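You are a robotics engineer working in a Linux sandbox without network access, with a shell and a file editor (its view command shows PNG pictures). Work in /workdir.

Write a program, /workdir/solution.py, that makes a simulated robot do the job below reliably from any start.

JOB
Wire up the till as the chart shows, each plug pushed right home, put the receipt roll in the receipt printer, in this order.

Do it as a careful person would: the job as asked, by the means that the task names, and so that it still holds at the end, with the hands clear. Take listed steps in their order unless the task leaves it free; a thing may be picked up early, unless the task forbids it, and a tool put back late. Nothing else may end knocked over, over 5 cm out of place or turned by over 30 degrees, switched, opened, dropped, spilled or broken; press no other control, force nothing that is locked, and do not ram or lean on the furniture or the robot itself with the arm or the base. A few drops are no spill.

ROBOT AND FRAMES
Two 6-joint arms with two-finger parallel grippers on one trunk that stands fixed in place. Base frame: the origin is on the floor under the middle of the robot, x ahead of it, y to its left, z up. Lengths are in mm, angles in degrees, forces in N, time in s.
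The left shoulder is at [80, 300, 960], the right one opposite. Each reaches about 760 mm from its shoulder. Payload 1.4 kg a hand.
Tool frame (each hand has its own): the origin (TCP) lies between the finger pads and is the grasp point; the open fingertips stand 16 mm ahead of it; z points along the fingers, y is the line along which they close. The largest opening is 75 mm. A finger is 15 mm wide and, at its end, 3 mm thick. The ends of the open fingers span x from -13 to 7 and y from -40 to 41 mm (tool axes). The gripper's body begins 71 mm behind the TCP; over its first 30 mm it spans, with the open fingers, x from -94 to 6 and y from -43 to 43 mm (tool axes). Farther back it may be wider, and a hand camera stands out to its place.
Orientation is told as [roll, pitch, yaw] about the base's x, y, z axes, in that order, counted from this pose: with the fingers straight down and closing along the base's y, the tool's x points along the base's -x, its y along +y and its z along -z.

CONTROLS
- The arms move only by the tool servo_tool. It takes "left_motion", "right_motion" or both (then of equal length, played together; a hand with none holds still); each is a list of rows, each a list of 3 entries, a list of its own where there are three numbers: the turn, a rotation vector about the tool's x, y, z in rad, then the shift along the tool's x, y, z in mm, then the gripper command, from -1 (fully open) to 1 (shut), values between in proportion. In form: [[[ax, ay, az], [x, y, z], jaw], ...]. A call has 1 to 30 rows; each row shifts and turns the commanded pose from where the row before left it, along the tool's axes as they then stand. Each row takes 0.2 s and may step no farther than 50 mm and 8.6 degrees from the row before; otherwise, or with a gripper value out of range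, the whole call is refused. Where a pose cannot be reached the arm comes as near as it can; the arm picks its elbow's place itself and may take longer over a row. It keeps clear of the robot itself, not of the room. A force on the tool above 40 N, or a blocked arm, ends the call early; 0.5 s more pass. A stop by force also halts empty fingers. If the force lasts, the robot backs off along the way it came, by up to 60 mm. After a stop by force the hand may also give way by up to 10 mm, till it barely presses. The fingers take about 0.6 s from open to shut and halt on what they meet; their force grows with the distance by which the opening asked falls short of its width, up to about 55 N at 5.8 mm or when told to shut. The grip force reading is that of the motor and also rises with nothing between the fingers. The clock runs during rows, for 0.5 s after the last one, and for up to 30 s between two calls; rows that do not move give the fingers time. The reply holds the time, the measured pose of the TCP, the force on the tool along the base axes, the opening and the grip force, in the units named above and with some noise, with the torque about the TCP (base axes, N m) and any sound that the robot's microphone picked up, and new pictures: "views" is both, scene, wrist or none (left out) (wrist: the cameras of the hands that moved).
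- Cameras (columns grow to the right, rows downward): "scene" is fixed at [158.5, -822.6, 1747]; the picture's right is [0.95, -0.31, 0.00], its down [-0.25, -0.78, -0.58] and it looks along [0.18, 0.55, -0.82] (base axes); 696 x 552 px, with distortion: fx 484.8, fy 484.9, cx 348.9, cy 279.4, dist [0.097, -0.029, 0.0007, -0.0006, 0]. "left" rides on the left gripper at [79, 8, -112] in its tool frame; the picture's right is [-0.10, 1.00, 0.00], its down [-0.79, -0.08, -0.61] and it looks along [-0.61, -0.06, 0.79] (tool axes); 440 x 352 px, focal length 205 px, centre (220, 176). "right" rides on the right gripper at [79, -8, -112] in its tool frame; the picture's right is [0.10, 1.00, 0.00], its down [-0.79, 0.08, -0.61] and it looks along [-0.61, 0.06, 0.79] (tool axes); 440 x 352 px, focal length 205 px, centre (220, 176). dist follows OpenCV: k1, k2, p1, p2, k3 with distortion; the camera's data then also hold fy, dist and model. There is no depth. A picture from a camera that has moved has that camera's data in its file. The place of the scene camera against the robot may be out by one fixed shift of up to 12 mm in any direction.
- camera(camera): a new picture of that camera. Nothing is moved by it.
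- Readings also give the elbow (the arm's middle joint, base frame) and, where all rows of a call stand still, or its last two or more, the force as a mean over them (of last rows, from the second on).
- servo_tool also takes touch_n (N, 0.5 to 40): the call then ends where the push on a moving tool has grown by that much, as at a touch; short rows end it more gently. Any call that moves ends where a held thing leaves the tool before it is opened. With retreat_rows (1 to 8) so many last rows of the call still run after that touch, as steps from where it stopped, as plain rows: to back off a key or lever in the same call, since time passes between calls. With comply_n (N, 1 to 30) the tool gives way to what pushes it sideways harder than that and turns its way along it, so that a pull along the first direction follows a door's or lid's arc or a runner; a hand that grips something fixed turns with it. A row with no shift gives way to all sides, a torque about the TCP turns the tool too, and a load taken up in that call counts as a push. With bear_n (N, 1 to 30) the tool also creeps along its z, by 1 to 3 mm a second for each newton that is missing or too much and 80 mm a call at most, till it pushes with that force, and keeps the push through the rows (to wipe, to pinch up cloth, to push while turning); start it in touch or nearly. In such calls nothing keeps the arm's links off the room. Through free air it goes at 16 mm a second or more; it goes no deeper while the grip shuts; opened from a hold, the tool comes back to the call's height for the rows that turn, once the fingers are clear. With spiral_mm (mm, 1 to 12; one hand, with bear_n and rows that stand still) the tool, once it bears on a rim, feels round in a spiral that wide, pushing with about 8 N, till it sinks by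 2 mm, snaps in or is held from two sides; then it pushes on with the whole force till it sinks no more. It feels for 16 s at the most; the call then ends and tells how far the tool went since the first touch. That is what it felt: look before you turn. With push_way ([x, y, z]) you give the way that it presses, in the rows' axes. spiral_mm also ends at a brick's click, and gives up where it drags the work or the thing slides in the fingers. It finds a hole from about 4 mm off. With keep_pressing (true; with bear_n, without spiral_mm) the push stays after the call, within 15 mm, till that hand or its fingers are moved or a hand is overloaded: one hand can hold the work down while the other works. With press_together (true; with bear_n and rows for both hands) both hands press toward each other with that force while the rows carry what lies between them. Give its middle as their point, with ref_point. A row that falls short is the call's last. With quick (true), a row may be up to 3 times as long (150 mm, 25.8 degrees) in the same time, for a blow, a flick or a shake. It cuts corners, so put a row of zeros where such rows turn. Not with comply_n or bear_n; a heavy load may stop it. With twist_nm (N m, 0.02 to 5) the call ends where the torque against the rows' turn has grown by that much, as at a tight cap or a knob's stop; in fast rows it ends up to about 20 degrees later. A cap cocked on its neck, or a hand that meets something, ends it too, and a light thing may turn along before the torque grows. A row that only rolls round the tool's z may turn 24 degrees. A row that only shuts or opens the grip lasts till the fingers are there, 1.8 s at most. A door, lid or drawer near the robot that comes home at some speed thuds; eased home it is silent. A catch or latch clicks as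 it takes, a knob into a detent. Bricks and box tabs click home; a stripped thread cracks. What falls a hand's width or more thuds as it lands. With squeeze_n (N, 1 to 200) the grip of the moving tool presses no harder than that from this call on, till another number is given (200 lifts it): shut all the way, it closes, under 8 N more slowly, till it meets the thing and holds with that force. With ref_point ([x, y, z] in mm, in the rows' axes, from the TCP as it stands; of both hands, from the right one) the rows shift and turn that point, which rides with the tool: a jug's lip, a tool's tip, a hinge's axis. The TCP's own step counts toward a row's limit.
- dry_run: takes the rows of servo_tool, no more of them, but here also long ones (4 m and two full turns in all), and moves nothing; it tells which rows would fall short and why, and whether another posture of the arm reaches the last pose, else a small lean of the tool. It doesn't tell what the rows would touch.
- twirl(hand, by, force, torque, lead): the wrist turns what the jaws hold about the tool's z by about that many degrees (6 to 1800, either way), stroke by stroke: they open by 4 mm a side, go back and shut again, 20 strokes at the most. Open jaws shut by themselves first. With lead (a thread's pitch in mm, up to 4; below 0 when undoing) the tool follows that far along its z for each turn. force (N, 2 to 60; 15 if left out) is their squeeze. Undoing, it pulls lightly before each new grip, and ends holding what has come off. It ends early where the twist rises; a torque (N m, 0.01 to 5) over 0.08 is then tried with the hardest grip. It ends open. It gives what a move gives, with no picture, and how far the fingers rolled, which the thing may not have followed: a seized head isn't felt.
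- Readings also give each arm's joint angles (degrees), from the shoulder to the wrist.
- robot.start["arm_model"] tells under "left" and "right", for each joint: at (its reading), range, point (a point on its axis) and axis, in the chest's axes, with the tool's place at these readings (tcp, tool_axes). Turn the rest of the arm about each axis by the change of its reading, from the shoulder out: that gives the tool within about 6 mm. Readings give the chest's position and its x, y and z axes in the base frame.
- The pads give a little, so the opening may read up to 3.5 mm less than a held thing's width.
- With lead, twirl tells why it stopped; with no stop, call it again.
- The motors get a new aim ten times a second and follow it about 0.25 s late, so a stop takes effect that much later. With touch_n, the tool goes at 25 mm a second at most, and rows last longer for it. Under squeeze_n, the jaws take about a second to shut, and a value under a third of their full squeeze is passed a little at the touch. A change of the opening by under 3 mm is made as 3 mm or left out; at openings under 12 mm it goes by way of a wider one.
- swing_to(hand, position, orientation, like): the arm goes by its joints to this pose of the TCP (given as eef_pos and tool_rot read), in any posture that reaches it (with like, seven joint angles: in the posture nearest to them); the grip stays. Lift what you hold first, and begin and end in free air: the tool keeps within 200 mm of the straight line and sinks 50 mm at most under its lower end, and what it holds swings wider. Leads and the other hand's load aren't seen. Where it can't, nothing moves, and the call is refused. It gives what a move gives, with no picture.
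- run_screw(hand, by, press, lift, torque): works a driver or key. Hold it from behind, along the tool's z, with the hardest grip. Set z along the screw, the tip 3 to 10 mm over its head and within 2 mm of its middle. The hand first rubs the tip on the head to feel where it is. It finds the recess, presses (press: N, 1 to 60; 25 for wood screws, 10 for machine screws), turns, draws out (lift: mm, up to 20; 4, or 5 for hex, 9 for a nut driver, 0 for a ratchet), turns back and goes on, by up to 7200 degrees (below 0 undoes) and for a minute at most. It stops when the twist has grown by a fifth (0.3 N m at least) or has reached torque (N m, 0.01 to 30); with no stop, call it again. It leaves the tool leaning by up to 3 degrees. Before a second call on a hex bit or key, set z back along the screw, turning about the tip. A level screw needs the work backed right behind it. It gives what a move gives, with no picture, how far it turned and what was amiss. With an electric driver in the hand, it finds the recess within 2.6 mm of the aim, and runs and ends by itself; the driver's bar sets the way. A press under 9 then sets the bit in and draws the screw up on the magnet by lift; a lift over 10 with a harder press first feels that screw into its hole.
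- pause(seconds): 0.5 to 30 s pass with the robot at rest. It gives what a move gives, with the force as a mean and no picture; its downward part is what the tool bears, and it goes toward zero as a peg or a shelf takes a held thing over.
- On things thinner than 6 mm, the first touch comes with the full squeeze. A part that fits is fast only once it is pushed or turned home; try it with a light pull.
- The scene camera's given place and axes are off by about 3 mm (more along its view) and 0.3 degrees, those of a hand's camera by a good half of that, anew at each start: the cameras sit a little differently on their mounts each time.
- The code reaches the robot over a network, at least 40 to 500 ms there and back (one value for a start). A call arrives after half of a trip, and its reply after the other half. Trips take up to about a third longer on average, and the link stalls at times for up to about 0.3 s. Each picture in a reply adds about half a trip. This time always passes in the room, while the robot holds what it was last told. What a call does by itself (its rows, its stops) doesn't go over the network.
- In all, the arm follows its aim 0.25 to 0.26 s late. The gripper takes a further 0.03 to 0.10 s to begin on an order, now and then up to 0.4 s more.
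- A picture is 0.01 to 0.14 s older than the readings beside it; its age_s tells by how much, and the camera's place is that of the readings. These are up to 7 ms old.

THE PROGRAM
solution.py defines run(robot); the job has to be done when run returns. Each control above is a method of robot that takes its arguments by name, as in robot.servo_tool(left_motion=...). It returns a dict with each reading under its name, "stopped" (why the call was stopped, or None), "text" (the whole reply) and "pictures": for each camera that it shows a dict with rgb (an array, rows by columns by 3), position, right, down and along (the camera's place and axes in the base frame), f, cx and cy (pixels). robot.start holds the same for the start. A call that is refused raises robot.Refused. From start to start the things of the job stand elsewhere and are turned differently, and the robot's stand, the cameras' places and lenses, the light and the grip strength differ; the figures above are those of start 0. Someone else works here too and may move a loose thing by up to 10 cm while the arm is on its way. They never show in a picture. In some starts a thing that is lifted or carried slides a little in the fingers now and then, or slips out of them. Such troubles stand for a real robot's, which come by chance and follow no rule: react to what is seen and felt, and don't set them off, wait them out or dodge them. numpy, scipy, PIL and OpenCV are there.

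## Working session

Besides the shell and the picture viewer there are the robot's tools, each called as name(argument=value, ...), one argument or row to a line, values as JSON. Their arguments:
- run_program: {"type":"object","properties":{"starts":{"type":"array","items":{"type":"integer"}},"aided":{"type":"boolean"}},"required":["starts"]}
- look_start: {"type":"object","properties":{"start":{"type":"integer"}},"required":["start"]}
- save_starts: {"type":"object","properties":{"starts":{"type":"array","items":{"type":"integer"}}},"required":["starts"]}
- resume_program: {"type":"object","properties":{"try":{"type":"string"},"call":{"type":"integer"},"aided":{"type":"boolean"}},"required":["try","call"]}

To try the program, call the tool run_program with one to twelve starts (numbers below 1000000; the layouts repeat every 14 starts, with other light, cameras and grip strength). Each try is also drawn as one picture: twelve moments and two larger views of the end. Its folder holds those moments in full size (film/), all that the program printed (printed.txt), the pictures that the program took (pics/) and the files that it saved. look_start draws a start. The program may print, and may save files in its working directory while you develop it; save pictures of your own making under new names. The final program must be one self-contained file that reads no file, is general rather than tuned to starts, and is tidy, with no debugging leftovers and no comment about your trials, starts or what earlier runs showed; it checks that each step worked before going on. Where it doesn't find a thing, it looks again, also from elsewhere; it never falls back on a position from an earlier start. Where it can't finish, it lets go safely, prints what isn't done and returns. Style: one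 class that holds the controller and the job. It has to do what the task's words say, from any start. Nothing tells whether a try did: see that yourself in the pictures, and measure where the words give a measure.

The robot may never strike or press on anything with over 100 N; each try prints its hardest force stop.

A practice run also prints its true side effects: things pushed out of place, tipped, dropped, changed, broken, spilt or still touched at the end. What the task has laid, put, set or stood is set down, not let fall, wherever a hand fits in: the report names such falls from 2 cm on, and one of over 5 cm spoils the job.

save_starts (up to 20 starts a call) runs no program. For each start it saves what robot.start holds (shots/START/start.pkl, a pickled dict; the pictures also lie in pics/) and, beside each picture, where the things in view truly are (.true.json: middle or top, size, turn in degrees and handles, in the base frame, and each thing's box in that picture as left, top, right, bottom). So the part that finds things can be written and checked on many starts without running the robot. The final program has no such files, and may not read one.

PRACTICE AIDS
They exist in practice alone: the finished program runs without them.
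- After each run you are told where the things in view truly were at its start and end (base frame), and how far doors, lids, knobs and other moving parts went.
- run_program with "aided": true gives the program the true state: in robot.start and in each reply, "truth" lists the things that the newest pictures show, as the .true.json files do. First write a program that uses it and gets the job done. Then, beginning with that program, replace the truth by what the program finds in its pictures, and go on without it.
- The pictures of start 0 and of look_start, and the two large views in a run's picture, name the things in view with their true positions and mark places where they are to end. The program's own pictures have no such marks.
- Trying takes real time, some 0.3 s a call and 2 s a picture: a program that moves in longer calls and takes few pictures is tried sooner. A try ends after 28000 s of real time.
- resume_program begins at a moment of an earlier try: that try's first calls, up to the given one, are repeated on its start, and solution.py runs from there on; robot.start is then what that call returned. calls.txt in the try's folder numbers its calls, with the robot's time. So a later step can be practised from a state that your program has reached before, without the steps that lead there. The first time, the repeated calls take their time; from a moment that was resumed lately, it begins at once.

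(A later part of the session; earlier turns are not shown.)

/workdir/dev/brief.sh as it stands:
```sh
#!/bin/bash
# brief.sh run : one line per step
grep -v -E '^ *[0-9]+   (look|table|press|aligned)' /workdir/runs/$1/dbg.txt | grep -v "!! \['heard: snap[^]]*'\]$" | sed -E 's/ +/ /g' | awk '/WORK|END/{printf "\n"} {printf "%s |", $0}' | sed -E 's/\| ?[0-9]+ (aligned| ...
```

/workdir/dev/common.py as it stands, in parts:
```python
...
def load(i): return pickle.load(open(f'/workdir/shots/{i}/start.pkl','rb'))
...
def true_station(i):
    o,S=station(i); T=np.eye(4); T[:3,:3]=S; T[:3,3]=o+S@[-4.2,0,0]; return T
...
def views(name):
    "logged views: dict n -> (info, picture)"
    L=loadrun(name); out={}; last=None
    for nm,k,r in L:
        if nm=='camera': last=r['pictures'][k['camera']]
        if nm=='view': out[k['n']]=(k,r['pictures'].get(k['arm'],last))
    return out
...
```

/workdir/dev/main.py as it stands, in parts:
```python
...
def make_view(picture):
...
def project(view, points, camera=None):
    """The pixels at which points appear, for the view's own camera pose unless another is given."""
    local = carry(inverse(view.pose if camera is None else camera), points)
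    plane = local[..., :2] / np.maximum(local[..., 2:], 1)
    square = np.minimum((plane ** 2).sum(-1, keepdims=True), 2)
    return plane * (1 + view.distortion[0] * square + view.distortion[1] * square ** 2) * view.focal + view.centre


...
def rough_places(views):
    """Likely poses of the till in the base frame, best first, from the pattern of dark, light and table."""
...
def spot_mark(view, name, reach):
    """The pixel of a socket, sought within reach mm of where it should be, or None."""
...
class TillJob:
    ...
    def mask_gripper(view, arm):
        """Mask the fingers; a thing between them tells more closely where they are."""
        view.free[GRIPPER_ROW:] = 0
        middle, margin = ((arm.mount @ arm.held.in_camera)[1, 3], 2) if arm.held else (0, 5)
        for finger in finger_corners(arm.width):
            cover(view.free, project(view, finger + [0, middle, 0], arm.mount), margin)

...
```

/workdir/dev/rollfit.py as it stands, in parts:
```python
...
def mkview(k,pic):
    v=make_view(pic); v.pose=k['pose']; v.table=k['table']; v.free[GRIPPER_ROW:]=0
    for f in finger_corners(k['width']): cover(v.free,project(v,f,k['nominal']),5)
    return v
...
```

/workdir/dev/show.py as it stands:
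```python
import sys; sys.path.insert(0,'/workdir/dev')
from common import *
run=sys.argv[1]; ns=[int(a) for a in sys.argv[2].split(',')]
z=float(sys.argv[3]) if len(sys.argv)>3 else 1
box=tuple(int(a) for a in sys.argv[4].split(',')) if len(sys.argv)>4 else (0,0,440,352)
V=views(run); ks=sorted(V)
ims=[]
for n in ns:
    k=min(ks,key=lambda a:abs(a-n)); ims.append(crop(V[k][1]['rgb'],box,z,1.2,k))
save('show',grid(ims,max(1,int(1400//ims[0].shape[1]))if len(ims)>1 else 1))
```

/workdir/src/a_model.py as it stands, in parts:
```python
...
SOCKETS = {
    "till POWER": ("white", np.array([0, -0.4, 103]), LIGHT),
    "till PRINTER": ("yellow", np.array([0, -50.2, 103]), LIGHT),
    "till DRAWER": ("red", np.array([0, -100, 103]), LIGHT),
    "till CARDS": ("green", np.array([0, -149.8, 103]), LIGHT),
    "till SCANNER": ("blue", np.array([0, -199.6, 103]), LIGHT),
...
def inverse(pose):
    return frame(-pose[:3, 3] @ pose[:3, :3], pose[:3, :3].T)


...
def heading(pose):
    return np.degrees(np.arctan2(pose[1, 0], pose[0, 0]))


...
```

run_program(
  starts=[0,1,2,3,4,5,7],
  aided=true,
)

```text
start 0: the program ran to its end; ended at 931 s after 312 calls; force stops 0; side effects: none; picture: runs/015_start0/film.png
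truly, at the start (base frame, mm): white lead middle [470.0, 142.0, 744.0]; white plug middle [459.0, -31.0, 746.0], turned 177.0 degrees; white plug middle [472.0, 316.0, 747.0], turned 1.0 degrees; yellow lead middle [490.0, 69.0, 745.0]; yellow plug middle [512.0, -102.0, 747.0], turned -178.0 degrees; yellow plug middle [442.0, 237.0, 748.0], turned 21.0 degrees; red lead middle [463.0, -346.0, 743.0]; red plug middle [449.0, -171.0, 747.0], turned 4.0 degrees; red plug middle [476.0, -521.0, 747.0], turned -176.0 degrees; green lead middle [369.0, -476.0, 743.0]; green plug middle [369.0, -302.0, 745.0], turned 0.0 degrees; green plug middle [369.0, -649.0, 745.0], turned 180.0 degrees; blue lead middle [521.0, -382.0, 743.0]; blue plug middle [521.0, -208.0, 745.0], turned 0.0 degrees; blue plug middle [521.0, -555.0, 745.0], turned 180.0 degrees; receipt roll middle [500.0, 225.0, 769.0], turned 0.0 degrees
truly, at the end (base frame, mm): white lead middle [464.0, 15.0, 801.0]; white plug middle [529.0, 135.0, 770.0], turned -89.0 degrees; white plug middle [528.0, -99.0, 842.0], turned -92.0 degrees; yellow lead middle [449.0, -72.0, 800.0]; yellow plug middle [530.0, 30.0, 780.0], turned -90.0 degrees; yellow plug middle [531.0, -150.0, 843.0], turned -90.0 degrees; red lead middle [438.0, -223.0, 792.0]; red plug middle [531.0, -200.0, 843.0], turned -90.0 degrees; green lead middle [447.0, -317.0, 787.0]; green plug middle [528.0, -405.0, 780.0], turned -90.0 degrees; green plug middle [529.0, -250.0, 843.0], turned -90.0 degrees; blue lead middle [521.0, -382.0, 743.0]; blue plug middle [521.0, -208.0, 745.0], turned 0.0 degrees; blue plug middle [521.0, -555.0, 745.0], turned 180.0 degrees; receipt roll middle [501.0, 239.0, 769.0], turned -87.0 degrees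; receipt printer top [600.0, 30.0, 780.0], turned -90.0 degrees
Setback: the fingers missed a white plug.
Setback: a blue plug lies out of reach.
Setback: a blue plug lies out of reach.
Setback: a blue plug lies out of reach.
Setback: a blue plug lies out of reach.
Setback: a blue plug lies out of reach.
Setback: a blue plug lies out of reach.
Setback: a blue plug lies out of reach.
Setback: a blue plug lies out of reach.
Setback: a blue plug lies out of reach.
Setback: a blue plug lies out of reach.
Setback: a green plug lies tipped.
Setback: a blue plug lies out of reach.
Setback: a blue plug lies out of reach.
Setback: a blue plug lies out of reach.
Setback: a blue plug lies out of reach.
Setback: a blue plug lies out of reach.
Setback: a blue plug lies out of reach.
Setback: a blue plug lies out of reach.
Not done: no plug is home in the scanner socket; no plug is home in the till SCANNER socket; the roll is not in the printer.

start 1: the program ran to its end; ended at 858 s after 333 calls; force stops 0; side effects: none; picture: runs/015_start1/film.png
truly, at the start (base frame, mm): white lead middle [345.0, 136.0, 743.0]; white plug middle [312.0, -35.0, 746.0], turned 169.0 degrees; white plug middle [377.0, 306.0, 746.0], turned -11.0 degrees; yellow lead middle [419.0, 135.0, 744.0]; yellow plug middle [408.0, -43.0, 747.0], turned 173.0 degrees; yellow plug middle [450.0, 305.0, 747.0], turned -7.0 degrees; red lead middle [416.0, -395.0, 743.0]; red plug middle [417.0, -226.0, 747.0], turned -11.0 degrees; red plug middle [426.0, -567.0, 747.0], turned 177.0 degrees; green lead middle [305.0, -370.0, 743.0]; green plug middle [303.0, -197.0, 745.0], turned 1.0 degrees; green plug middle [307.0, -544.0, 745.0], turned -179.0 degrees; blue lead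 middle [450.0, -496.0, 745.0]; blue plug middle [438.0, -330.0, 746.0], turned -8.0 degrees; blue plug middle [454.0, -661.0, 745.0], turned 167.0 degrees; receipt roll middle [450.0, 225.0, 769.0], turned 0.0 degrees
truly, at the end (base frame, mm): white lead middle [412.0, 18.0, 797.0]; white plug middle [479.0, -100.0, 843.0], turned -90.0 degrees; white plug middle [479.0, 135.0, 770.0], turned -89.0 degrees; yellow lead middle [420.0, 152.0, 756.0]; yellow plug middle [481.0, 30.0, 780.0], turned -90.0 degrees; yellow plug middle [493.0, 290.0, 747.0], turned -45.0 degrees; red lead middle [388.0, -223.0, 793.0]; red plug middle [481.0, -260.0, 780.0], turned -90.0 degrees; red plug middle [481.0, -200.0, 843.0], turned -90.0 degrees; green lead middle [392.0, -315.0, 801.0]; green plug middle [478.0, -250.0, 843.0], turned -90.0 degrees; green plug middle [479.0, -405.0, 780.0], turned -90.0 degrees; blue lead middle [411.0, -400.0, 789.0]; blue plug middle [479.0, -515.0, 780.0], turned -90.0 degrees; blue plug middle [479.0, -300.0, 843.0], turned -90.0 degrees; receipt roll middle [450.0, 223.0, 769.0], turned -4.0 degrees
Setback: the fingers missed a yellow plug.
Setback: the fingers missed a yellow plug.
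Setback: the fingers missed a yellow plug.
Setback: the fingers missed a yellow plug.
Setback: a yellow plug is not where it was.
Setback: the fingers missed a yellow plug.
Not done: no plug is home in the till PRINTER socket; the roll is not in the printer.

start 2: the program ran to its end; ended at 2196 s after 816 calls; force stops 0; side effects: none; picture: runs/015_start2/film.png
truly, at the start (base frame, mm): white lead middle [327.0, 206.0, 743.0]; white plug middle [347.0, 33.0, 746.0], turned -173.0 degrees; white plug middle [307.0, 378.0, 746.0], turned 7.0 degrees; yellow lead middle [419.0, 111.0, 743.0]; yellow plug middle [445.0, -62.0, 747.0], turned -171.0 degrees; yellow plug middle [393.0, 285.0, 747.0], turned 8.0 degrees; red lead middle [469.0, -342.0, 743.0]; red plug middle [459.0, -167.0, 747.0], turned 3.0 degrees; red plug middle [479.0, -517.0, 747.0], turned -177.0 degrees; green lead middle [313.0, -277.0, 743.0]; green plug middle [310.0, -103.0, 745.0], turned 1.0 degrees; green plug middle [316.0, -450.0, 745.0], turned -179.0 degrees; blue lead middle [415.0, -340.0, 743.0]; blue plug middle [393.0, -168.0, 745.0], turned 7.0 degrees; blue plug middle [437.0, -512.0, 745.0], turned -173.0 degrees; receipt roll middle [450.0, 325.0, 769.0], turned 0.0 degrees
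truly, at the end (base frame, mm): white lead middle [242.0, 235.0, 640.0]; white plug middle [330.0, 244.0, 747.0], turned -172.0 degrees; white plug middle [229.0, 234.0, 469.0], turned -172.0 degrees; yellow lead middle [340.0, -24.0, 743.0]; yellow plug middle [457.0, -105.0, 747.0], turned -88.0 degrees; yellow plug middle [388.0, 96.0, 747.0], turned -53.0 degrees; red lead middle [388.0, -125.0, 792.0]; red plug middle [480.0, -160.0, 780.0], turned -90.0 degrees; red plug middle [481.0, -100.0, 843.0], turned -90.0 degrees; green lead middle [397.0, -216.0, 786.0]; green plug middle [478.0, -305.0, 779.0], turned -90.0 degrees; green plug middle [479.0, -150.0, 843.0], turned -90.0 degrees; blue lead middle [412.0, -300.0, 789.0]; blue plug middle [479.0, -415.0, 780.0], turned -90.0 degrees; blue plug middle [479.0, -200.0, 843.0], turned -90.0 degrees; receipt printer top [550.0, 130.0, 780.0], turned -90.0 degrees
Setback: a yellow plug is not where it was.
Setback: a yellow plug is not where it was.
Setback: a yellow plug is not where it was.
Setback: a yellow plug is not where it was.
Setback: a yellow plug is not where it was.
Setback: a yellow plug is not where it was.
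Setback: the fingers missed a yellow plug.
Setback: a yellow plug is not where it was.
Setback: a yellow plug is not where it was.
Setback: a white plug is not where it was.
Setback: the fingers missed a white plug.
Setback: a yellow plug did not go into the till PRINTER socket.
Setback: a yellow plug did not go into the till PRINTER socket.
Setback: a yellow plug did not go into the till PRINTER socket.
Setback: a yellow plug is not where it was.
Setback: a yellow plug did not go into the till PRINTER socket.
Setback: a yellow plug did not go into the till PRINTER socket.
Setback: a yellow plug is not where it was.
Setback: a white plug lies out of reach.
Setback: a white plug lies out of reach.
Setback: a white plug lies out of reach.
Setback: a white plug lies out of reach.
Setback: a white plug lies out of reach.
Setback: a white plug lies out of reach.
Setback: a white plug lies out of reach.
Setback: a white plug did not go into the till POWER socket.
Setback: a white plug is not where it was.
Setback: the fingers missed a white plug.
Setback: the fingers missed a white plug.
Setback: the fingers missed a white plug.
Setback: the fingers missed a white plug.
Setback: the fingers missed a white plug.
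Setback: the fingers missed a white plug.
Setback: a white plug is not where it was.
Not done: no plug is home in the receipt printer socket; no plug is home in the till PRINTER socket; no plug is home in the power supply socket; no plug is home in the till POWER socket; the roll is not in the printer.

start 3: the program ran to its end; ended at 1075 s after 355 calls; force stops 0; side effects: none; picture: runs/015_start3/film.png
truly, at the start (base frame, mm): white lead middle [395.0, 59.0, 743.0]; white plug middle [404.0, -112.0, 746.0], turned 177.0 degrees; white plug middle [395.0, 229.0, 747.0], turned -9.0 degrees; yellow lead middle [382.0, 196.0, 743.0]; yellow plug middle [390.0, 20.0, 748.0], turned -179.0 degrees; yellow plug middle [357.0, 371.0, 747.0], turned 10.0 degrees; red lead middle [443.0, -370.0, 743.0]; red plug middle [447.0, -195.0, 747.0], turned -1.0 degrees; red plug middle [439.0, -546.0, 747.0], turned 179.0 degrees; green lead middle [310.0, -366.0, 743.0]; green plug middle [325.0, -194.0, 745.0], turned -5.0 degrees; green plug middle [294.0, -539.0, 745.0], turned 175.0 degrees; blue lead middle [350.0, -282.0, 743.0]; blue plug middle [320.0, -110.0, 745.0], turned 5.0 degrees; blue plug middle [350.0, -455.0, 745.0], turned -175.0 degrees; receipt roll middle [450.0, 325.0, 769.0], turned 0.0 degrees
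truly, at the end (base frame, mm): white lead middle [426.0, 221.0, 755.0]; white plug middle [479.0, 235.0, 770.0], turned -90.0 degrees; white plug middle [407.0, 346.0, 746.0], turned 7.0 degrees; yellow lead middle [431.0, 68.0, 806.0]; yellow plug middle [481.0, 130.0, 780.0], turned -90.0 degrees; yellow plug middle [481.0, -50.0, 843.0], turned -90.0 degrees; red lead middle [388.0, -123.0, 792.0]; red plug middle [481.0, -160.0, 780.0], turned -90.0 degrees; red plug middle [481.0, -100.0, 843.0], turned -90.0 degrees; green lead middle [397.0, -218.0, 789.0]; green plug middle [478.0, -305.0, 780.0], turned -90.0 degrees; green plug middle [478.0, -150.0, 844.0], turned -89.0 degrees; blue lead middle [416.0, -300.0, 793.0]; blue plug middle [479.0, -415.0, 780.0], turned -90.0 degrees; blue plug middle [478.0, -200.0, 843.0], turned -90.0 degrees; receipt roll middle [450.0, 325.0, 769.0], turned 0.0 degrees
Setback: a yellow plug lies tipped.
Setback: a white plug lies tipped.
Setback: a white plug is not where it was.
Setback: a white plug lies tipped.
Setback: a white plug is not where it was.
Setback: a white plug is not where it was.
Setback: a white plug lies out of reach.
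Setback: a white plug lies out of reach.
Setback: a white plug lies out of reach.
Setback: a white plug lies out of reach.
Setback: a white plug lies out of reach.
Not done: no plug is home in the till POWER socket; the roll is not in the printer.

start 4: the program ran to its end; ended at 1702 s after 573 calls; force stops 0; side effects: none; picture: runs/015_start4/film.png
truly, at the start (base frame, mm): white lead middle [378.0, 143.0, 743.0]; white plug middle [376.0, -31.0, 746.0], turned 179.0 degrees; white plug middle [380.0, 317.0, 746.0], turned -1.0 degrees; yellow lead middle [530.0, 190.0, 743.0]; yellow plug middle [511.0, 13.0, 747.0], turned 178.0 degrees; yellow plug middle [523.0, 363.0, 747.0], turned -2.0 degrees; red lead middle [495.0, -411.0, 743.0]; red plug middle [512.0, -237.0, 747.0], turned -6.0 degrees; red plug middle [478.0, -586.0, 747.0], turned 174.0 degrees; green lead middle [358.0, -284.0, 743.0]; green plug middle [352.0, -110.0, 745.0], turned 2.0 degrees; green plug middle [364.0, -457.0, 745.0], turned -178.0 degrees; blue lead middle [435.0, -314.0, 743.0]; blue plug middle [440.0, -140.0, 745.0], turned -2.0 degrees; blue plug middle [430.0, -487.0, 745.0], turned 178.0 degrees; receipt roll middle [500.0, 275.0, 769.0], turned 0.0 degrees
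truly, at the end (base frame, mm): white lead middle [462.0, 68.0, 795.0]; white plug middle [529.0, -50.0, 842.0], turned -90.0 degrees; white plug middle [529.0, 185.0, 770.0], turned -89.0 degrees; yellow lead middle [541.0, 158.0, 750.0]; yellow plug middle [530.0, 79.0, 780.0], turned -89.0 degrees; yellow plug middle [581.0, 320.0, 747.0], turned 174.0 degrees; red lead middle [438.0, -173.0, 792.0]; red plug middle [530.0, -210.0, 780.0], turned -90.0 degrees; red plug middle [531.0, -150.0, 843.0], turned -90.0 degrees; green lead middle [427.0, -293.0, 753.0]; green plug middle [528.0, -355.0, 780.0], turned -90.0 degrees; green plug middle [469.0, -287.0, 751.0], turned -76.0 degrees; blue lead middle [464.0, -348.0, 787.0]; blue plug middle [528.0, -465.0, 780.0], turned -90.0 degrees; blue plug middle [528.0, -250.0, 843.0], turned -90.0 degrees; receipt roll middle [500.0, 275.0, 769.0], turned 0.0 degrees
Setback: a yellow plug did not go into the receipt printer socket.
Setback: a yellow plug lies out of reach.
Setback: a yellow plug lies out of reach.
Setback: a yellow plug lies out of reach.
Setback: a yellow plug lies out of reach.
Setback: a yellow plug lies out of reach.
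Setback: a yellow plug lies out of reach.
Setback: a yellow plug lies out of reach.
Setback: a green plug did not go into the till CARDS socket.
Setback: a green plug lies tipped.
Setback: a green plug did not go into the till CARDS socket.
Setback: a green plug lies tipped.
Setback: the fingers missed a green plug.
Setback: a green plug lies out of reach.
Setback: a green plug lies out of reach.
Setback: a green plug lies out of reach.
Not done: no plug is home in the till PRINTER socket; no plug is home in the till CARDS socket; the roll is not in the printer.

start 5: the program ran to its end; ended at 1539 s after 591 calls; force stops 4, the hardest at 40 N; side effects: none; picture: runs/015_start5/film.png
truly, at the start (base frame, mm): white lead middle [315.0, 7.0, 743.0]; white plug middle [318.0, -167.0, 746.0], turned -179.0 degrees; white plug middle [311.0, 181.0, 746.0], turned 1.0 degrees; yellow lead middle [408.0, 86.0, 743.0]; yellow plug middle [438.0, -87.0, 747.0], turned -170.0 degrees; yellow plug middle [379.0, 259.0, 747.0], turned 10.0 degrees; red lead middle [429.0, -407.0, 744.0]; red plug middle [400.0, -234.0, 747.0], turned 9.0 degrees; red plug middle [454.0, -580.0, 747.0], turned -174.0 degrees; green lead middle [309.0, -409.0, 743.0]; green plug middle [296.0, -236.0, 745.0], turned 4.0 degrees; green plug middle [322.0, -582.0, 745.0], turned -176.0 degrees; blue lead middle [433.0, -424.0, 743.0]; blue plug middle [464.0, -253.0, 745.0], turned -10.0 degrees; blue plug middle [401.0, -594.0, 745.0], turned 169.0 degrees; receipt roll middle [450.0, 225.0, 769.0], turned 0.0 degrees
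truly, at the end (base frame, mm): white lead middle [432.0, 12.0, 792.0]; white plug middle [478.0, 134.0, 770.0], turned -88.0 degrees; white plug middle [478.0, -99.0, 842.0], turned -91.0 degrees; yellow lead middle [443.0, 69.0, 785.0]; yellow plug middle [464.0, 75.0, 748.0], turned 74.0 degrees; yellow plug middle [480.0, 29.0, 779.0], turned -89.0 degrees; red lead middle [388.0, -238.0, 793.0]; red plug middle [481.0, -260.0, 780.0], turned -90.0 degrees; red plug middle [481.0, -200.0, 843.0], turned -90.0 degrees; green lead middle [399.0, -330.0, 807.0]; green plug middle [478.0, -405.0, 780.0], turned -90.0 degrees; green plug middle [478.0, -250.0, 843.0], turned -90.0 degrees; blue lead middle [402.0, -403.0, 803.0]; blue plug middle [479.0, -300.0, 843.0], turned -90.0 degrees; blue plug middle [479.0, -515.0, 780.0], turned -90.0 degrees; receipt roll middle [450.0, 225.0, 769.0], turned 0.0 degrees
Setback: a pose is out of reach.
Setback: the arm was stopped (stopped in row 5 (left hand): the force on the tool passed its limit at 40 N (the readings are from after the stop); the commanded pose is now the measured one).
Setback: the arm was stopped (stopped in row 5 (left hand): the force on the tool passed its limit at 40 N (the readings are from after the stop); the commanded pose is now the measured one).
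Setback: the arm was stopped (stopped in row 5 (left hand): the force on the tool passed its limit at 40 N (the readings are from after the stop); the commanded pose is now the measured one).
Setback: the arm was stopped (stopped in row 5 (left hand): the force on the tool passed its limit at 40 N (the readings are from after the stop); the commanded pose is now the measured one).
Setback: the fingers missed a blue plug.
Setback: the fingers missed a blue plug.
Setback: the fingers missed a blue plug.
Setback: the plug in the till PRINTER socket is not right home.
Setback: a yellow plug did not go into the till PRINTER socket.
Setback: a yellow plug is not where it was.
Setback: a yellow plug is not where it was.
Setback: the fingers missed a yellow plug.
Setback: a yellow plug lies out of reach.
Setback: a yellow plug lies out of reach.
Setback: a yellow plug lies out of reach.
Not done: no plug is home in the till PRINTER socket; the roll is not in the printer.

start 7: the program ran to its end; ended at 1111 s after 401 calls; force stops 1, the hardest at 40 N; side effects: none; picture: runs/015_start7/film.png
truly, at the start (base frame, mm): white lead middle [333.0, 107.0, 743.0]; white plug middle [322.0, -65.0, 746.0], turned -180.0 degrees; white plug middle [382.0, 268.0, 746.0], turned -26.0 degrees; yellow lead middle [372.0, 9.0, 743.0]; yellow plug middle [368.0, -165.0, 747.0], turned -180.0 degrees; yellow plug middle [397.0, 180.0, 747.0], turned -15.0 degrees; red lead middle [444.0, -424.0, 743.0]; red plug middle [428.0, -249.0, 747.0], turned 6.0 degrees; red plug middle [462.0, -598.0, 747.0], turned -174.0 degrees; green lead middle [303.0, -464.0, 743.0]; green plug middle [288.0, -291.0, 745.0], turned 5.0 degrees; green plug middle [318.0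, -637.0, 745.0], turned -175.0 degrees; blue lead middle [330.0, -391.0, 743.0]; blue plug middle [301.0, -220.0, 745.0], turned 10.0 degrees; blue plug middle [358.0, -562.0, 745.0], turned -170.0 degrees; receipt roll middle [450.0, 225.0, 769.0], turned 0.0 degrees
truly, at the end (base frame, mm): white lead middle [413.0, 18.0, 797.0]; white plug middle [479.0, -100.0, 843.0], turned -90.0 degrees; white plug middle [479.0, 135.0, 770.0], turned -90.0 degrees; yellow lead middle [398.0, -70.0, 799.0]; yellow plug middle [481.0, 30.0, 780.0], turned -90.0 degrees; yellow plug middle [479.0, -149.0, 842.0], turned -93.0 degrees; red lead middle [388.0, -222.0, 793.0]; red plug middle [480.0, -260.0, 780.0], turned -91.0 degrees; red plug middle [481.0, -200.0, 843.0], turned -90.0 degrees; green lead middle [399.0, -316.0, 784.0]; green plug middle [478.0, -405.0, 780.0], turned -90.0 degrees; green plug middle [478.0, -250.0, 842.0], turned -90.0 degrees; blue lead middle [411.0, -400.0, 808.0]; blue plug middle [479.0, -515.0, 780.0], turned 90.0 degrees; blue plug middle [479.0, -300.0, 843.0], turned 90.0 degrees; receipt roll middle [548.0, 30.0, 804.0], turned 0.0 degrees
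Setback: a pose is out of reach.
Setback: the arm was stopped (stopped in row 6 (left hand): the force on the tool passed its limit at 40 N (the readings are from after the stop); the commanded pose is now the measured one).
Setback: there is no free way.
Setback: there is no free way.
Setback: a blue plug lies tipped.
Setback: a blue plug lies tipped.
The till is wired up and the roll is in the printer.
```

```bash
cd /workdir; cat >> dev/dbg.py <<'E'
_print=print
def print(*a,**k):
    if k or not str(a[0]).startswith('Setback'): _print(*a,**k)
E
dev/brief.sh 015_start2 210 | head -32
```

```text
 28 receipt printer : l yellow (-37 -76 7 / -77) (t43 l9 k0 r22 s-3 u4.5) | 30 SETBACK receipt printer : a yellow plug is not where it was [37.9, 2.9] |
 33 receipt printer : l yellow (-51 -61 7 / -81) (t48.5 l0 k0 r22 s-3 u0) | 36 SETBACK receipt printer : a yellow plug is not where it was [37.9, 2.9] |
 39 receipt printer : l yellow (-50 -61 7 / -82) (t43 l9 k0 r22 s-3 u0) | 42 SETBACK receipt printer : a yellow plug is not where it was [37.9, 2.9] |
 45 receipt printer : l yellow (-50 -61 7 / -82) (t48.5 l9 k0 r12 s-3 u0) | 48 SETBACK receipt printer : a yellow plug is not where it was [27.9, 2.9] |
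 51 receipt printer : l yellow (-49 -61 7 / -80) (t43 l9 k0 r12 s-3 u0) | 54 SETBACK receipt printer : a yellow plug is not where it was [27.9, 2.9] |
 57 receipt printer : l yellow (-49 -61 7 / -80) (t48.5 l0 k12 r22 s-3 u0) | 60 SETBACK receipt printer : a yellow plug is not where it was [37.9, 2.9] |
 63 receipt printer : l yellow (-49 -61 7 / -80) (t48.5 l0 k0 r22 s-7 u0) | 74 SETBACK receipt printer : the fingers missed a yellow plug [0.0, 2.9] |
 79 receipt printer : l yellow (-49 -61 7 / -82) (t48.5 l0 k12 r22 s-3 u0) | 82 SETBACK receipt printer : a yellow plug is not where it was [37.9, 2.9] |
 85 receipt printer : l yellow (-49 -61 7 / -82) (t48.5 l0 k12 r22 s-3 u0) | 88 SETBACK receipt printer : a yellow plug is not where it was [37.9, 2.9] | 88 SHIFT (-190 36 6 / -82) 0 |
 88 till PRINTER : l white (-147 36 6 / -82) (t20 l0 k0 r22 s0 u0) | 90 SETBACK till PRINTER : a white plug is not where it was [35.0, 2.9] | 92 SHIFT (-190 -6 6 / -82) 0 |
 92 till PRINTER : l white (-146 -6 6 / -82)R13 (t20 l10 k0 r12 s0 u4.5) | 101 SETBACK till PRINTER : the fingers missed a white plug [0.0, 2.9] | 105 SHIFT (-190 -9 6 / -80) 0 |
 105 till PRINTER : l white (-148 -9 7 / -80)R13 (t35 l0 k0 r22 s0 u0) | picked w 12.00  |
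 119 till PRINTER : l yellow (-60 -101 6 / -81)R15 (t43 l15 k0 r22 s-3 u4.5) | picked w 14.70  | MISSED | MISSED | MISSED | MISSED | MISSED | MISSED | 190 SETBACK till PRINTER : a yellow plug did not go into th
 196 till PRINTER : l yellow (-89 -11 7 / -16) (t43 l0 k0 r22 s-3 u0) | picked w 15.00  | MISSED | MISSED | MISSED | MISSED | MISSED | MISSED | 265 SETBACK till PRINTER : a yellow plug did not go into the till 
 271 till PRINTER : l yellow (-88 -9 7 / -10) (t43 l0 k0 r22 s1 u0) | picked w 15.10  | MISSED | MISSED | MISSED | MISSED | MISSED | MISSED | 336 SETBACK till PRINTER : a yellow plug did not go into the till PR
 342 till PRINTER : l yellow (-133 225 8 / 36) (t43 l0 k0 r22 s-7 u0) | 344 SETBACK till PRINTER : a yellow plug is not where it was [37.9, 2.9] |
 346 till PRINTER : l yellow (-122 221 7 / 37) (t43 l0 k12 r12 s-3 u0) | picked w 15.10  | MISSED | MISSED | MISSED | MISSED | MISSED | MISSED | 413 SETBACK till PRINTER : a yellow plug did not go into the till
 419 till PRINTER : l yellow (-74 25 7 / -1) (t43 l0 k0 r22 s1 u0) | picked w 15.10  | MISSED | MISSED | MISSED | MISSED | MISSED | MISSED | 492 SETBACK till PRINTER : a yellow plug did not go into the till PRI
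 498 till PRINTER : r yellow (-72 -0 7 / -1) (t43 l0 k0 r22 s-3 u0) | 501 SETBACK till PRINTER : a yellow plug is not where it was [2.0, 37.9] | 504 SETBACK power supply : a white plug lies out of reach [2.0, 3
 506 till POWER : l white (-188 -4 6 / -84) (t43 l0 k0 r22 s-7 u4.5) | picked w 11.80  | MISSED | MISSED | 542 SETBACK till POWER : a white plug did not go into the till POWER socket [11.8, 37.9] |
 548 till POWER : l white (-69 191 4 / -1) (t43 l-0 k0 r22 s-3 u4.5) | 550 SETBACK till POWER : a white plug is not where it was [35.3, 37.9] |
 552 till POWER : l white (-158 197 7 / 7) (t43 l0 k0 r22 s1 u0) | 553 !! ["left hand out of reach, approached as far as the arm can: row 10 (row 10: the arm would meet the robot's body; short by 4.0 mm and 0.0
 564 till POWER : l white (-159 199 7 / 7) (t43 l0 k0 r22 s-7 u0) | 565 !! ['left hand out of reach, approached as far as the arm can: row 2 (row 2: joint 4 at its end (1 is at the shoulder); short by 35.0 mm a
 576 till POWER : l white (-158 201 7 / 7) (t43 l0 k12 r22 s-3 u0) | 577 !! ['left hand out of reach, approached as far as the arm can: row 1 (row 1: joint 4 at its end (1 is at the shoulder); short by 37.0 mm 
 588 till POWER : l white (-158 199 7 / 7) (t43 l0 k0 r22 s1 u0) | 589 !! ['left hand out of reach, approached as far as the arm can: row 1 (row 1: joint 4 at its end (1 is at the shoulder); short by 39.0 mm an
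 600 till POWER : l white (-158 202 6 / 6) (t43 l0 k0 r12 s-3 u0) | 601 !! ['left hand out of reach, approached as far as the arm can: row 1 (row 1: joint 4 at its end (1 is at the shoulder); short by 41.0 mm a
 612 till POWER : l white (-158 203 7 / 7) (t43 l-0 k0 r22 s-3 u0) | 613 !! ['left hand out of reach, approached as far as the arm can: row 1 (row 1: joint 4 at its end (1 is at the shoulder); short by 34.0 mm 
 624 till POWER : l white (-156 204 7 / 7) (t43 l-0 k0 r12 s-3 u0) | 625 !! ['left hand out of reach, approached as far as the arm can: row 1 (row 1: joint 4 at its end (1 is at the shoulder); short by 35.0 mm 
 629 cash drawer : r blue (-55 -511 6 / -82) (t20 l0 k0 r22 s0 u0) | picked w 16.00  | 644 SHIFT (-176 -600 6 / -88) 0 |
 644 cash drawer : r green (-176 -452 5 / -88) (t20 l0 k0 r22 s0 u0) | picked w 16.00  |
 659 cash drawer : r red (-34 -165 6 / 92) (t48.5 l-9 k-12 r22 s-7 u0) | picked w 14.80  | out 0.10 0.94 | HOME |
```

View /workdir/runs/015_start2/film.png

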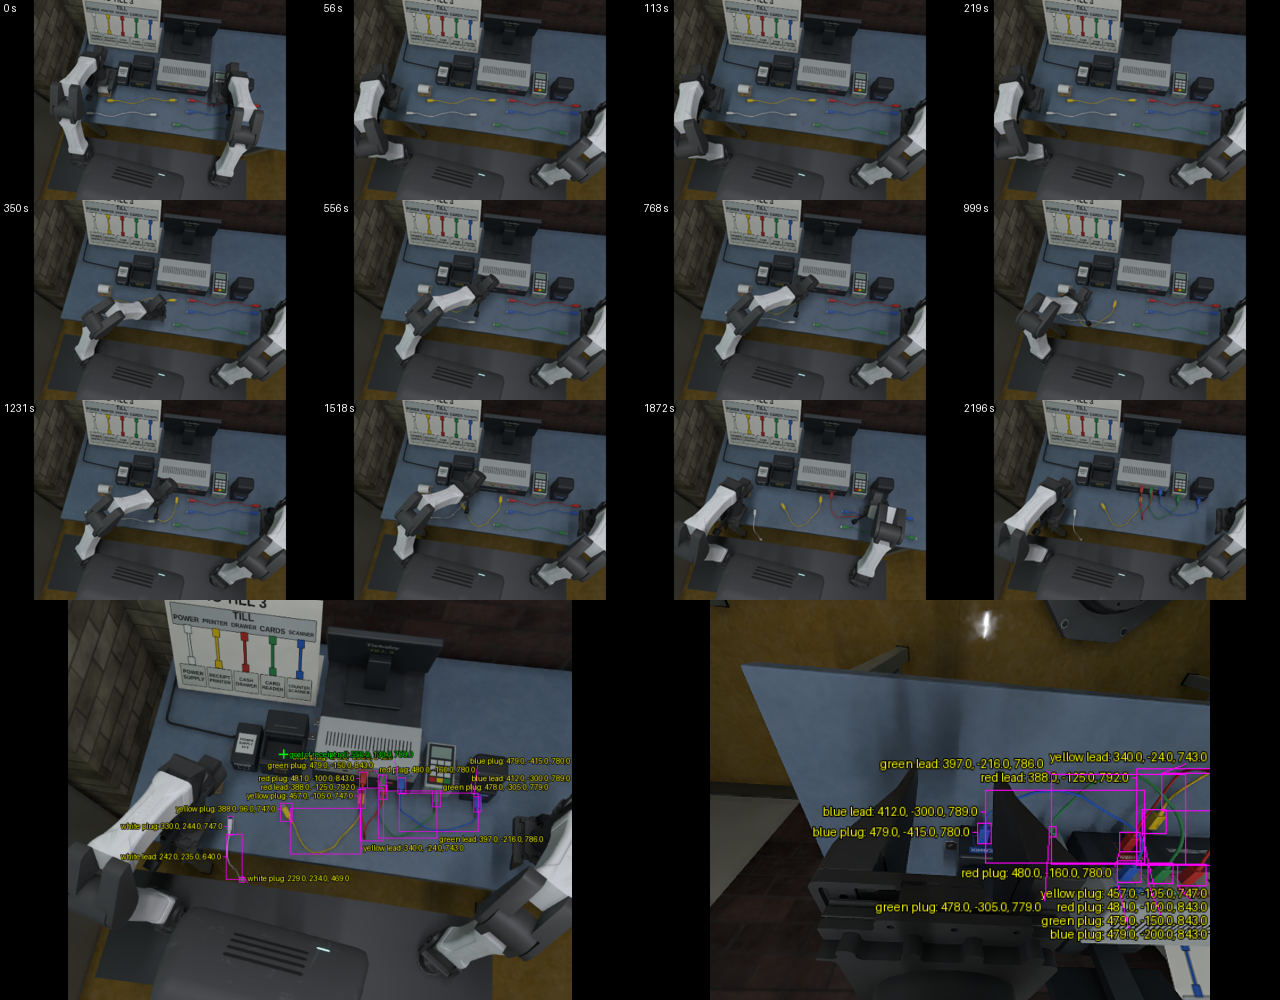

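```bash
cd /workdir; head -64 runs/015_start2/dbg.txt | cut -c1-150 | grep -v -E 'WORK|SETB' | head -44
```

```text
   2   look l marks 4 [-117.9 68.7 169.2 2.7 -29.6 -0.7] corr [12.8 9.3 -2.8]
   4   look l marks 3 [-100.5 21.0 113.5 -0.0 -39.9 -24.5] corr [0.1 0.5 0.1]
   6   look l marks 0 [-102.9 99.9 113.0 0.1 -39.6 24.5] corr [0.2 0.0 0.1]
   8   look l marks 5 [-189.3 61.4 174.7 -0.0 -40.1 0.5] corr [0.3 1.2 0.1]
  11   look r marks 7 [-127.4 -152.8 174.9 1.6 -28.7 1.3] corr [4.3 46.8 1.8]
  13   look r marks 6 [-112.3 -231.6 112.4 -2.2 -39.6 -24.3] corr [-8.8 6.2 -0.5]
  15   look r marks 5 [-103.8 -159.1 116.4 -0.8 -40.1 24.1] corr [-1.9 0.8 3.1]
  18   look l marks 0 [-145.2 279.8 163.7 -0.4 0.3 -0.1] corr [0.1 -0.1 0.1]
  18   table w(-173 342 7 / 95)0.9 w(-138 -3 6 / -83)0.9 y(-45 -90 8 / 105)P-50.8 y(-89 243 7 / 97)0.8 roll None
  20   look l marks 0 [-147.5 -17.6 166.4 0.3 0.1 -0.3] corr [-0.0 -0.1 -0.0]
  20   table y(-103 235 6 / 96)1.0 y(-59 -104 6 / -80)R141.0 w(-152 -12 6 / -82)R121.0 g(-191 -147 5 / 91)0.9 b(-111 -210 6 / 97)R-120.9 w(-173 342 7 
  23   look r marks 6 [-152.5 -276.1 166.5 0.9 0.3 -0.7] corr [-5.1 3.0 2.8]
  23   table r(-36 -168 7 / 92)1.0 r(-14 -516 6 / -83)1.0 g(-187 -102 6 / 92)1.0 b(-55 -514 5 / -81)1.0 b(-102 -168 6 / 98)R-111.0 g(-176 -456 5 / -88
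  25   look r marks 2 [-152.5 -502.4 162.3 -0.0 1.0 -0.7] corr [-3.2 -2.0 -2.8]
  25   table g(-174 -451 5 / -88)1.0 r(-34 -162 6 / 87)0.9 r(-14 -516 6 / -83)0.9 g(-187 -102 6 / 92)0.9 b(-55 -514 5 / -81)0.9 b(-102 -168 6 / 98)R-1
  28   look l marks 0 [-110.2 397.1 160.9 -0.1 -0.2 -20.1] corr [0.1 0.1 0.1]
  28   table w(-166 349 7 / 96)0.9 g(-174 -451 5 / -88)0.9 y(-82 252 8 / 98)R-140.9 r(-34 -162 6 / 87)0.8 w(-131 15 5 / -84)0.8 r(-14 -516 6 / -83)0.8
  30   look l marks 0 [-64.3 -49.6 90.5 11.8 -42.4 -85.3] corr [-0.1 0.0 -0.1]
  33   look r marks 4 [-108.4 -73.6 164.4 0.1 -0.3 -0.1] corr [3.6 3.0 -1.4]
  33   table b(-102 -170 5 / 98)1.0 w(-150 37 6 / -82)1.0 r(-36 -170 7 / 93)0.9 w(-166 349 7 / 96)0.8 g(-174 -451 5 / -88)0.8 g(-187 -104 6 / 92)0.8 y
  36   look l marks 0 [-64.1 -35.7 86.3 -0.3 -48.2 -81.2] corr [-0.1 0.0 -0.1]
  39   look r marks 6 [-109.9 -58.2 163.4 -0.1 -0.1 -0.4] corr [3.1 1.0 -2.2]
  39   table g(-185 -103 8 / 91)1.0 b(-101 -170 5 / 98)1.0 w(-147 36 6 / -82)1.0 r(-35 -171 7 / 92)0.9 w(-166 349 7 / 96)0.7 g(-174 -451 5 / -88)0.7 y
  42   look l marks 0 [-59.5 -31.8 86.3 11.7 -42.1 -90.0] corr [-0.0 0.0 -0.1]
  45   look r marks 6 [-113.6 -60.5 165.7 0.0 0.3 0.2] corr [1.3 0.1 -0.4]
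  45   table g(-185 -104 7 / 91)1.0 b(-101 -169 5 / 98)1.0 w(-147 36 7 / -82)1.0 r(-35 -171 7 / 92)0.9 w(-166 349 7 / 96)0.7 g(-174 -451 5 / -88)0.7 y
  48   look l marks 0 [-59.8 -33.7 87.2 13.0 -47.5 -91.6] corr [-0.1 0.0 -0.1]
  51   look r marks 6 [-110.9 -59.7 166.1 0.0 0.4 0.0] corr [1.1 -0.3 -0.2]
  51   table g(-185 -104 7 / 91)1.0 b(-101 -169 5 / 97)1.0 w(-147 36 6 / -82)1.0 r(-35 -172 7 / 93)0.9 y(-49 -61 7 / -80)0.6 w(-166 349 7 / 96)0.6 g(-
  54   look l marks 0 [-62.0 -34.2 84.9 12.0 -42.3 -88.5] corr [-0.1 0.0 -0.1]
  57   look r marks 6 [-111.9 -60.0 164.4 -0.2 0.3 0.0] corr [0.8 -0.3 -0.3]
  57   table g(-185 -103 7 / 91)1.0 b(-101 -169 5 / 98)1.0 w(-147 36 6 / -82)0.9 r(-35 -171 7 / 93)0.9 y(-49 -61 7 / -80)0.5 w(-166 349 7 / 96)0.5 g(-
  60   look l marks 0 [-69.4 -37.2 85.0 -0.1 -48.2 -68.3] corr [-0.0 0.0 -0.1]
  63   look r marks 6 [-112.3 -60.6 166.0 0.1 0.2 0.0] corr [0.5 -0.1 -0.1]
  63   table g(-185 -103 7 / 91)1.0 b(-101 -169 5 / 98)1.0 w(-147 36 7 / -82)0.9 r(-35 -171 6 / 92)0.9 y(-49 -61 7 / -80)0.5 w(-166 349 7 / 96)0.5 g(-
  66   look l marks 0 [-62.2 -33.8 85.7 -0.2 -48.4 -80.1] corr [-0.1 -0.1 -0.0]
  70   look l marks 0 [-58.7 -54.2 33.5 -0.2 -48.3 -90.1] corr [0.0 0.1 -0.1]
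  79   look r marks 5 [-110.8 -65.3 165.2 0.1 0.3 0.4] corr [-0.6 1.2 0.0]
  79   table g(-185 -104 6 / 91)1.0 b(-101 -169 5 / 98)1.0 w(-147 36 7 / -82)1.0 r(-35 -171 7 / 93)0.9 y(-49 -61 7 / -82)0.5 w(-166 349 7 / 96)0.4 g(-
  82   look l marks 0 [-67.0 -32.1 84.4 -0.3 -48.4 -70.2] corr [-0.0 -0.1 -0.1]
  85   look r marks 6 [-113.8 -61.2 165.5 0.1 0.1 0.0] corr [0.5 -0.3 -0.3]
  85   table g(-185 -104 5 / 91)1.0 b(-101 -169 5 / 98)1.0 w(-147 36 6 / -82)0.9 r(-35 -171 7 / 92)0.9 y(-49 -61 7 / -82)0.5 w(-166 349 7 / 96)0.4 g(-
  88   look l marks 0 [-64.8 -36.1 84.1 0.2 -48.7 -70.4] corr [-0.3 -0.2 -0.0]
  88 SHIFT (-190 36 6 / -82) 0
```

```bash
cd /workdir/dev; cat common.py | sed -n 1,53p | cut -c1-200; cat t1.py | cut -c1-200; cat > t5.py <<'E'
import sys; sys.path.insert(0,'/workdir/dev')
from t1 import *
from rollfit import mkview
np.set_printoptions(precision=1,suppress=True)
run='015_start2'; V=views(run); L=pickle.load(open(f'/workdir/runs/{run}/log.pkl','rb')); st=L[0][2]
j=TillJob(SimpleNamespace(start=st))
vs=[make_view(st['pictures'][n]) for n in('left','right','scene')]
for v,a in zip(vs,j.arms): j.mask_gripper(v,a)
P=rough_places(vs); print([ (p[:2,3],round(heading(p))) for p in P],true_station(2)[:3,3])
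k,pic=V[2]; v=mkview(k,pic); v.pose=inverse(P[0])@make_view(pic).pose
for n in SOCKETS:
    s=spot_mark(v,n,60); print(n,s,project(v,SOCKETS[n][1]),project(v,SOCKETS[n][1],k['pose']))
E
python t5.py 2>&1 | tail -12; python show.py 015_start2 2,4,6 1
```

```text
import cv2, numpy as np, pickle, json
from scipy.spatial.transform import Rotation as Rot
def load(i): return pickle.load(open(f'/workdir/shots/{i}/start.pkl','rb'))
def proj(p,P):
    P=np.asarray(P,float); d=P-p['position']
    z=d@p['along']; x=d@p['right']/z; y=d@p['down']/z
    if 'dist' in p:
        k1,k2,p1,p2,k3=p['dist'][:5]; r=x*x+y*y; g=1+k1*r+k2*r*r+k3*r**3
        x,y=x*g+2*p1*x*y+p2*(r+2*x*x), y*g+p1*(r+2*y*y)+2*p2*x*y
    return np.stack([p['cx']+p['f']*x,p['cy']+p.get('fy',p['f'])*y],-1)
def ortho(p,z,xr=(200,900),yr=(-750,700),s=1.0):
    X,Y=np.meshgrid(np.arange(xr[1],xr[0],-s),np.arange(yr[1],yr[0],-s),indexing='ij')
    uv=proj(p,np.stack([X,Y,np.full_like(X,z)],-1).astype(float)).astype(np.float32)
    return cv2.remap(p['rgb'],uv[...,0],uv[...,1],cv2.INTER_CUBIC)
def save(n,im): cv2.imwrite(f'/workdir/pics/{n}.png',np.ascontiguousarray(im[...,::-1]) if im.ndim==3 else im)
def grid(ims,n):
    ims=list(ims)
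    while len(ims)%n: ims.append(np.zeros_like(ims[0]))
    return np.vstack([np.hstack(ims[i:i+n]) for i in range(0,len(ims),n)])
def truth(i):
    T={}
    for c in ['scene','left','right']:
        for t in json.load(open(f'/workdir/shots/{i}/pics/000_{c}.true.json'))['things']: T[(t['name'],tuple(t['centre']))]=t
    return list(T.values())
def station(i):
    "pose of frame with roll at (-50,+325)"
    t=[t for t in truth(i%14) if t['name']=='receipt roll'][0]
    R=Rot.from_euler('z',t['yaw'],degrees=True).as_matrix()
    return np.array([*t['centre'][:2],740.])-R@[-50,325,0],R
def sortho(p,st,z,xr=(-300,450),yr=(-650,500),s=1.0):
    X,Y=np.meshgrid(np.arange(xr[1],xr[0],-s),np.arange(yr[1],yr[0],-s),indexing='ij')
    uv=proj(p,np.stack([X,Y,np.full_like(X,z)],-1).astype(float)@st[1].T+st[0]).astype(np.float32)
    return cv2.remap(p['rgb'],uv[...,0],uv[...,1],cv2.INTER_CUBIC)
def face(p,st,x=0,yr=(-430,290),zr=(-10,150),s=0.5):
    Z,Y=np.meshgrid(np.arange(zr[1],zr[0],-s),np.arange(yr[1],yr[0],-s),indexing='ij')
    uv=proj(p,np.stack([np.full_like(Y,x),Y,Z],-1).astype(float)@st[1].T+st[0]).astype(np.float32)
    return cv2.remap(p['rgb'],uv[...,0],uv[...,1],cv2.INTER_CUBIC)
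def loadrun(name):
    return pickle.load(open(f'/workdir/runs/{name}/log.pkl','rb'))
def true_station(i):
    o,S=station(i); T=np.eye(4); T[:3,:3]=S; T[:3,3]=o+S@[-4.2,0,0]; return T
np.set_printoptions(precision=2,suppress=True,linewidth=200)
def views(name):
    "logged views: dict n -> (info, picture)"
    L=loadrun(name); out={}; last=None
    for nm,k,r in L:
        if nm=='camera': last=r['pictures'][k['camera']]
        if nm=='view': out[k['n']]=(k,r['pictures'].get(k['arm'],last))
    return out
def crop(im,box=(150,100,290,200),z=3,gain=1.0,text=None):
    c=cv2.resize(np.clip(im[box[1]:box[3],box[0]:box[2]]*gain,0,255).astype(np.uint8),None,fx=z,fy=z,interpolation=cv2.INTER_CUBIC)
    if text is not None: cv2.putText(c,str(text),(3,14),0,.5,(255,255,0),1)
    return c
from common import *; from main import *; import time
def hview(r,h):
    v=make_view(r['pictures'][h]); tool=frame(r[h+'_eef_pos'],euler(*r[h+'_tool_rot'])@FINGERS_DOWN)
    v.free[GRIPPER_ROW:]=0
    for s in(1,-1): cover(v.free,project(v,carry(tool,(FINGER+[0,r[h+'_width']/2,0])*[1,s,1])),5)
    return v
if __name__=='__main__':
  for i in range(34):
    s=load(i); t=time.time(); V=[make_view(s['pictures']['scene']),hview(s,'left'),hview(s,'right')]
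    P=rough_places(V); T=true_station(i); t=time.time()-t; out=[]
    for v in V[1:]:
        v.pose=p0=inverse(P[0])@v.pose; n,m,C=track(v,np.diag([20]*3+[4]*3)**2); out+=[n,difference(v.pose,p0).round(0)] if n else [0]
    print(i,difference(P[0],T)[[0,1,5]].round(),round(t,1),*out)
[(array([505.,  55.]), 0), (array([515.,  70.]), -10), (array([ 500., -115.]), -4), (array([500., -65.]), 8)] [495.8   0.  740. ]
till POWER None [182.9 163.8] [170.9 164.2]
till PRINTER None [148.4 166.7] [134.5 168.4]
till DRAWER [ 98.3 172.9] [114.7 169.6] [ 98.6 172.5]
till CARDS None [ 81.6 172.4] [ 63.1 176.5]
till SCANNER None [ 49.3 175.2] [ 28.1 180.6]
power supply None [341.1 105.8] [332.2 100.3]
receipt printer None [270.  118.3] [260.3 114.7]
cash drawer [101.3 123.7] [ 83.8 136.2] [ 65.2 138.3]
card reader None [ -1.8 144.5] [-27.6 149.6]
scanner None [-63.7 150.4] [-96.  157.8]
```

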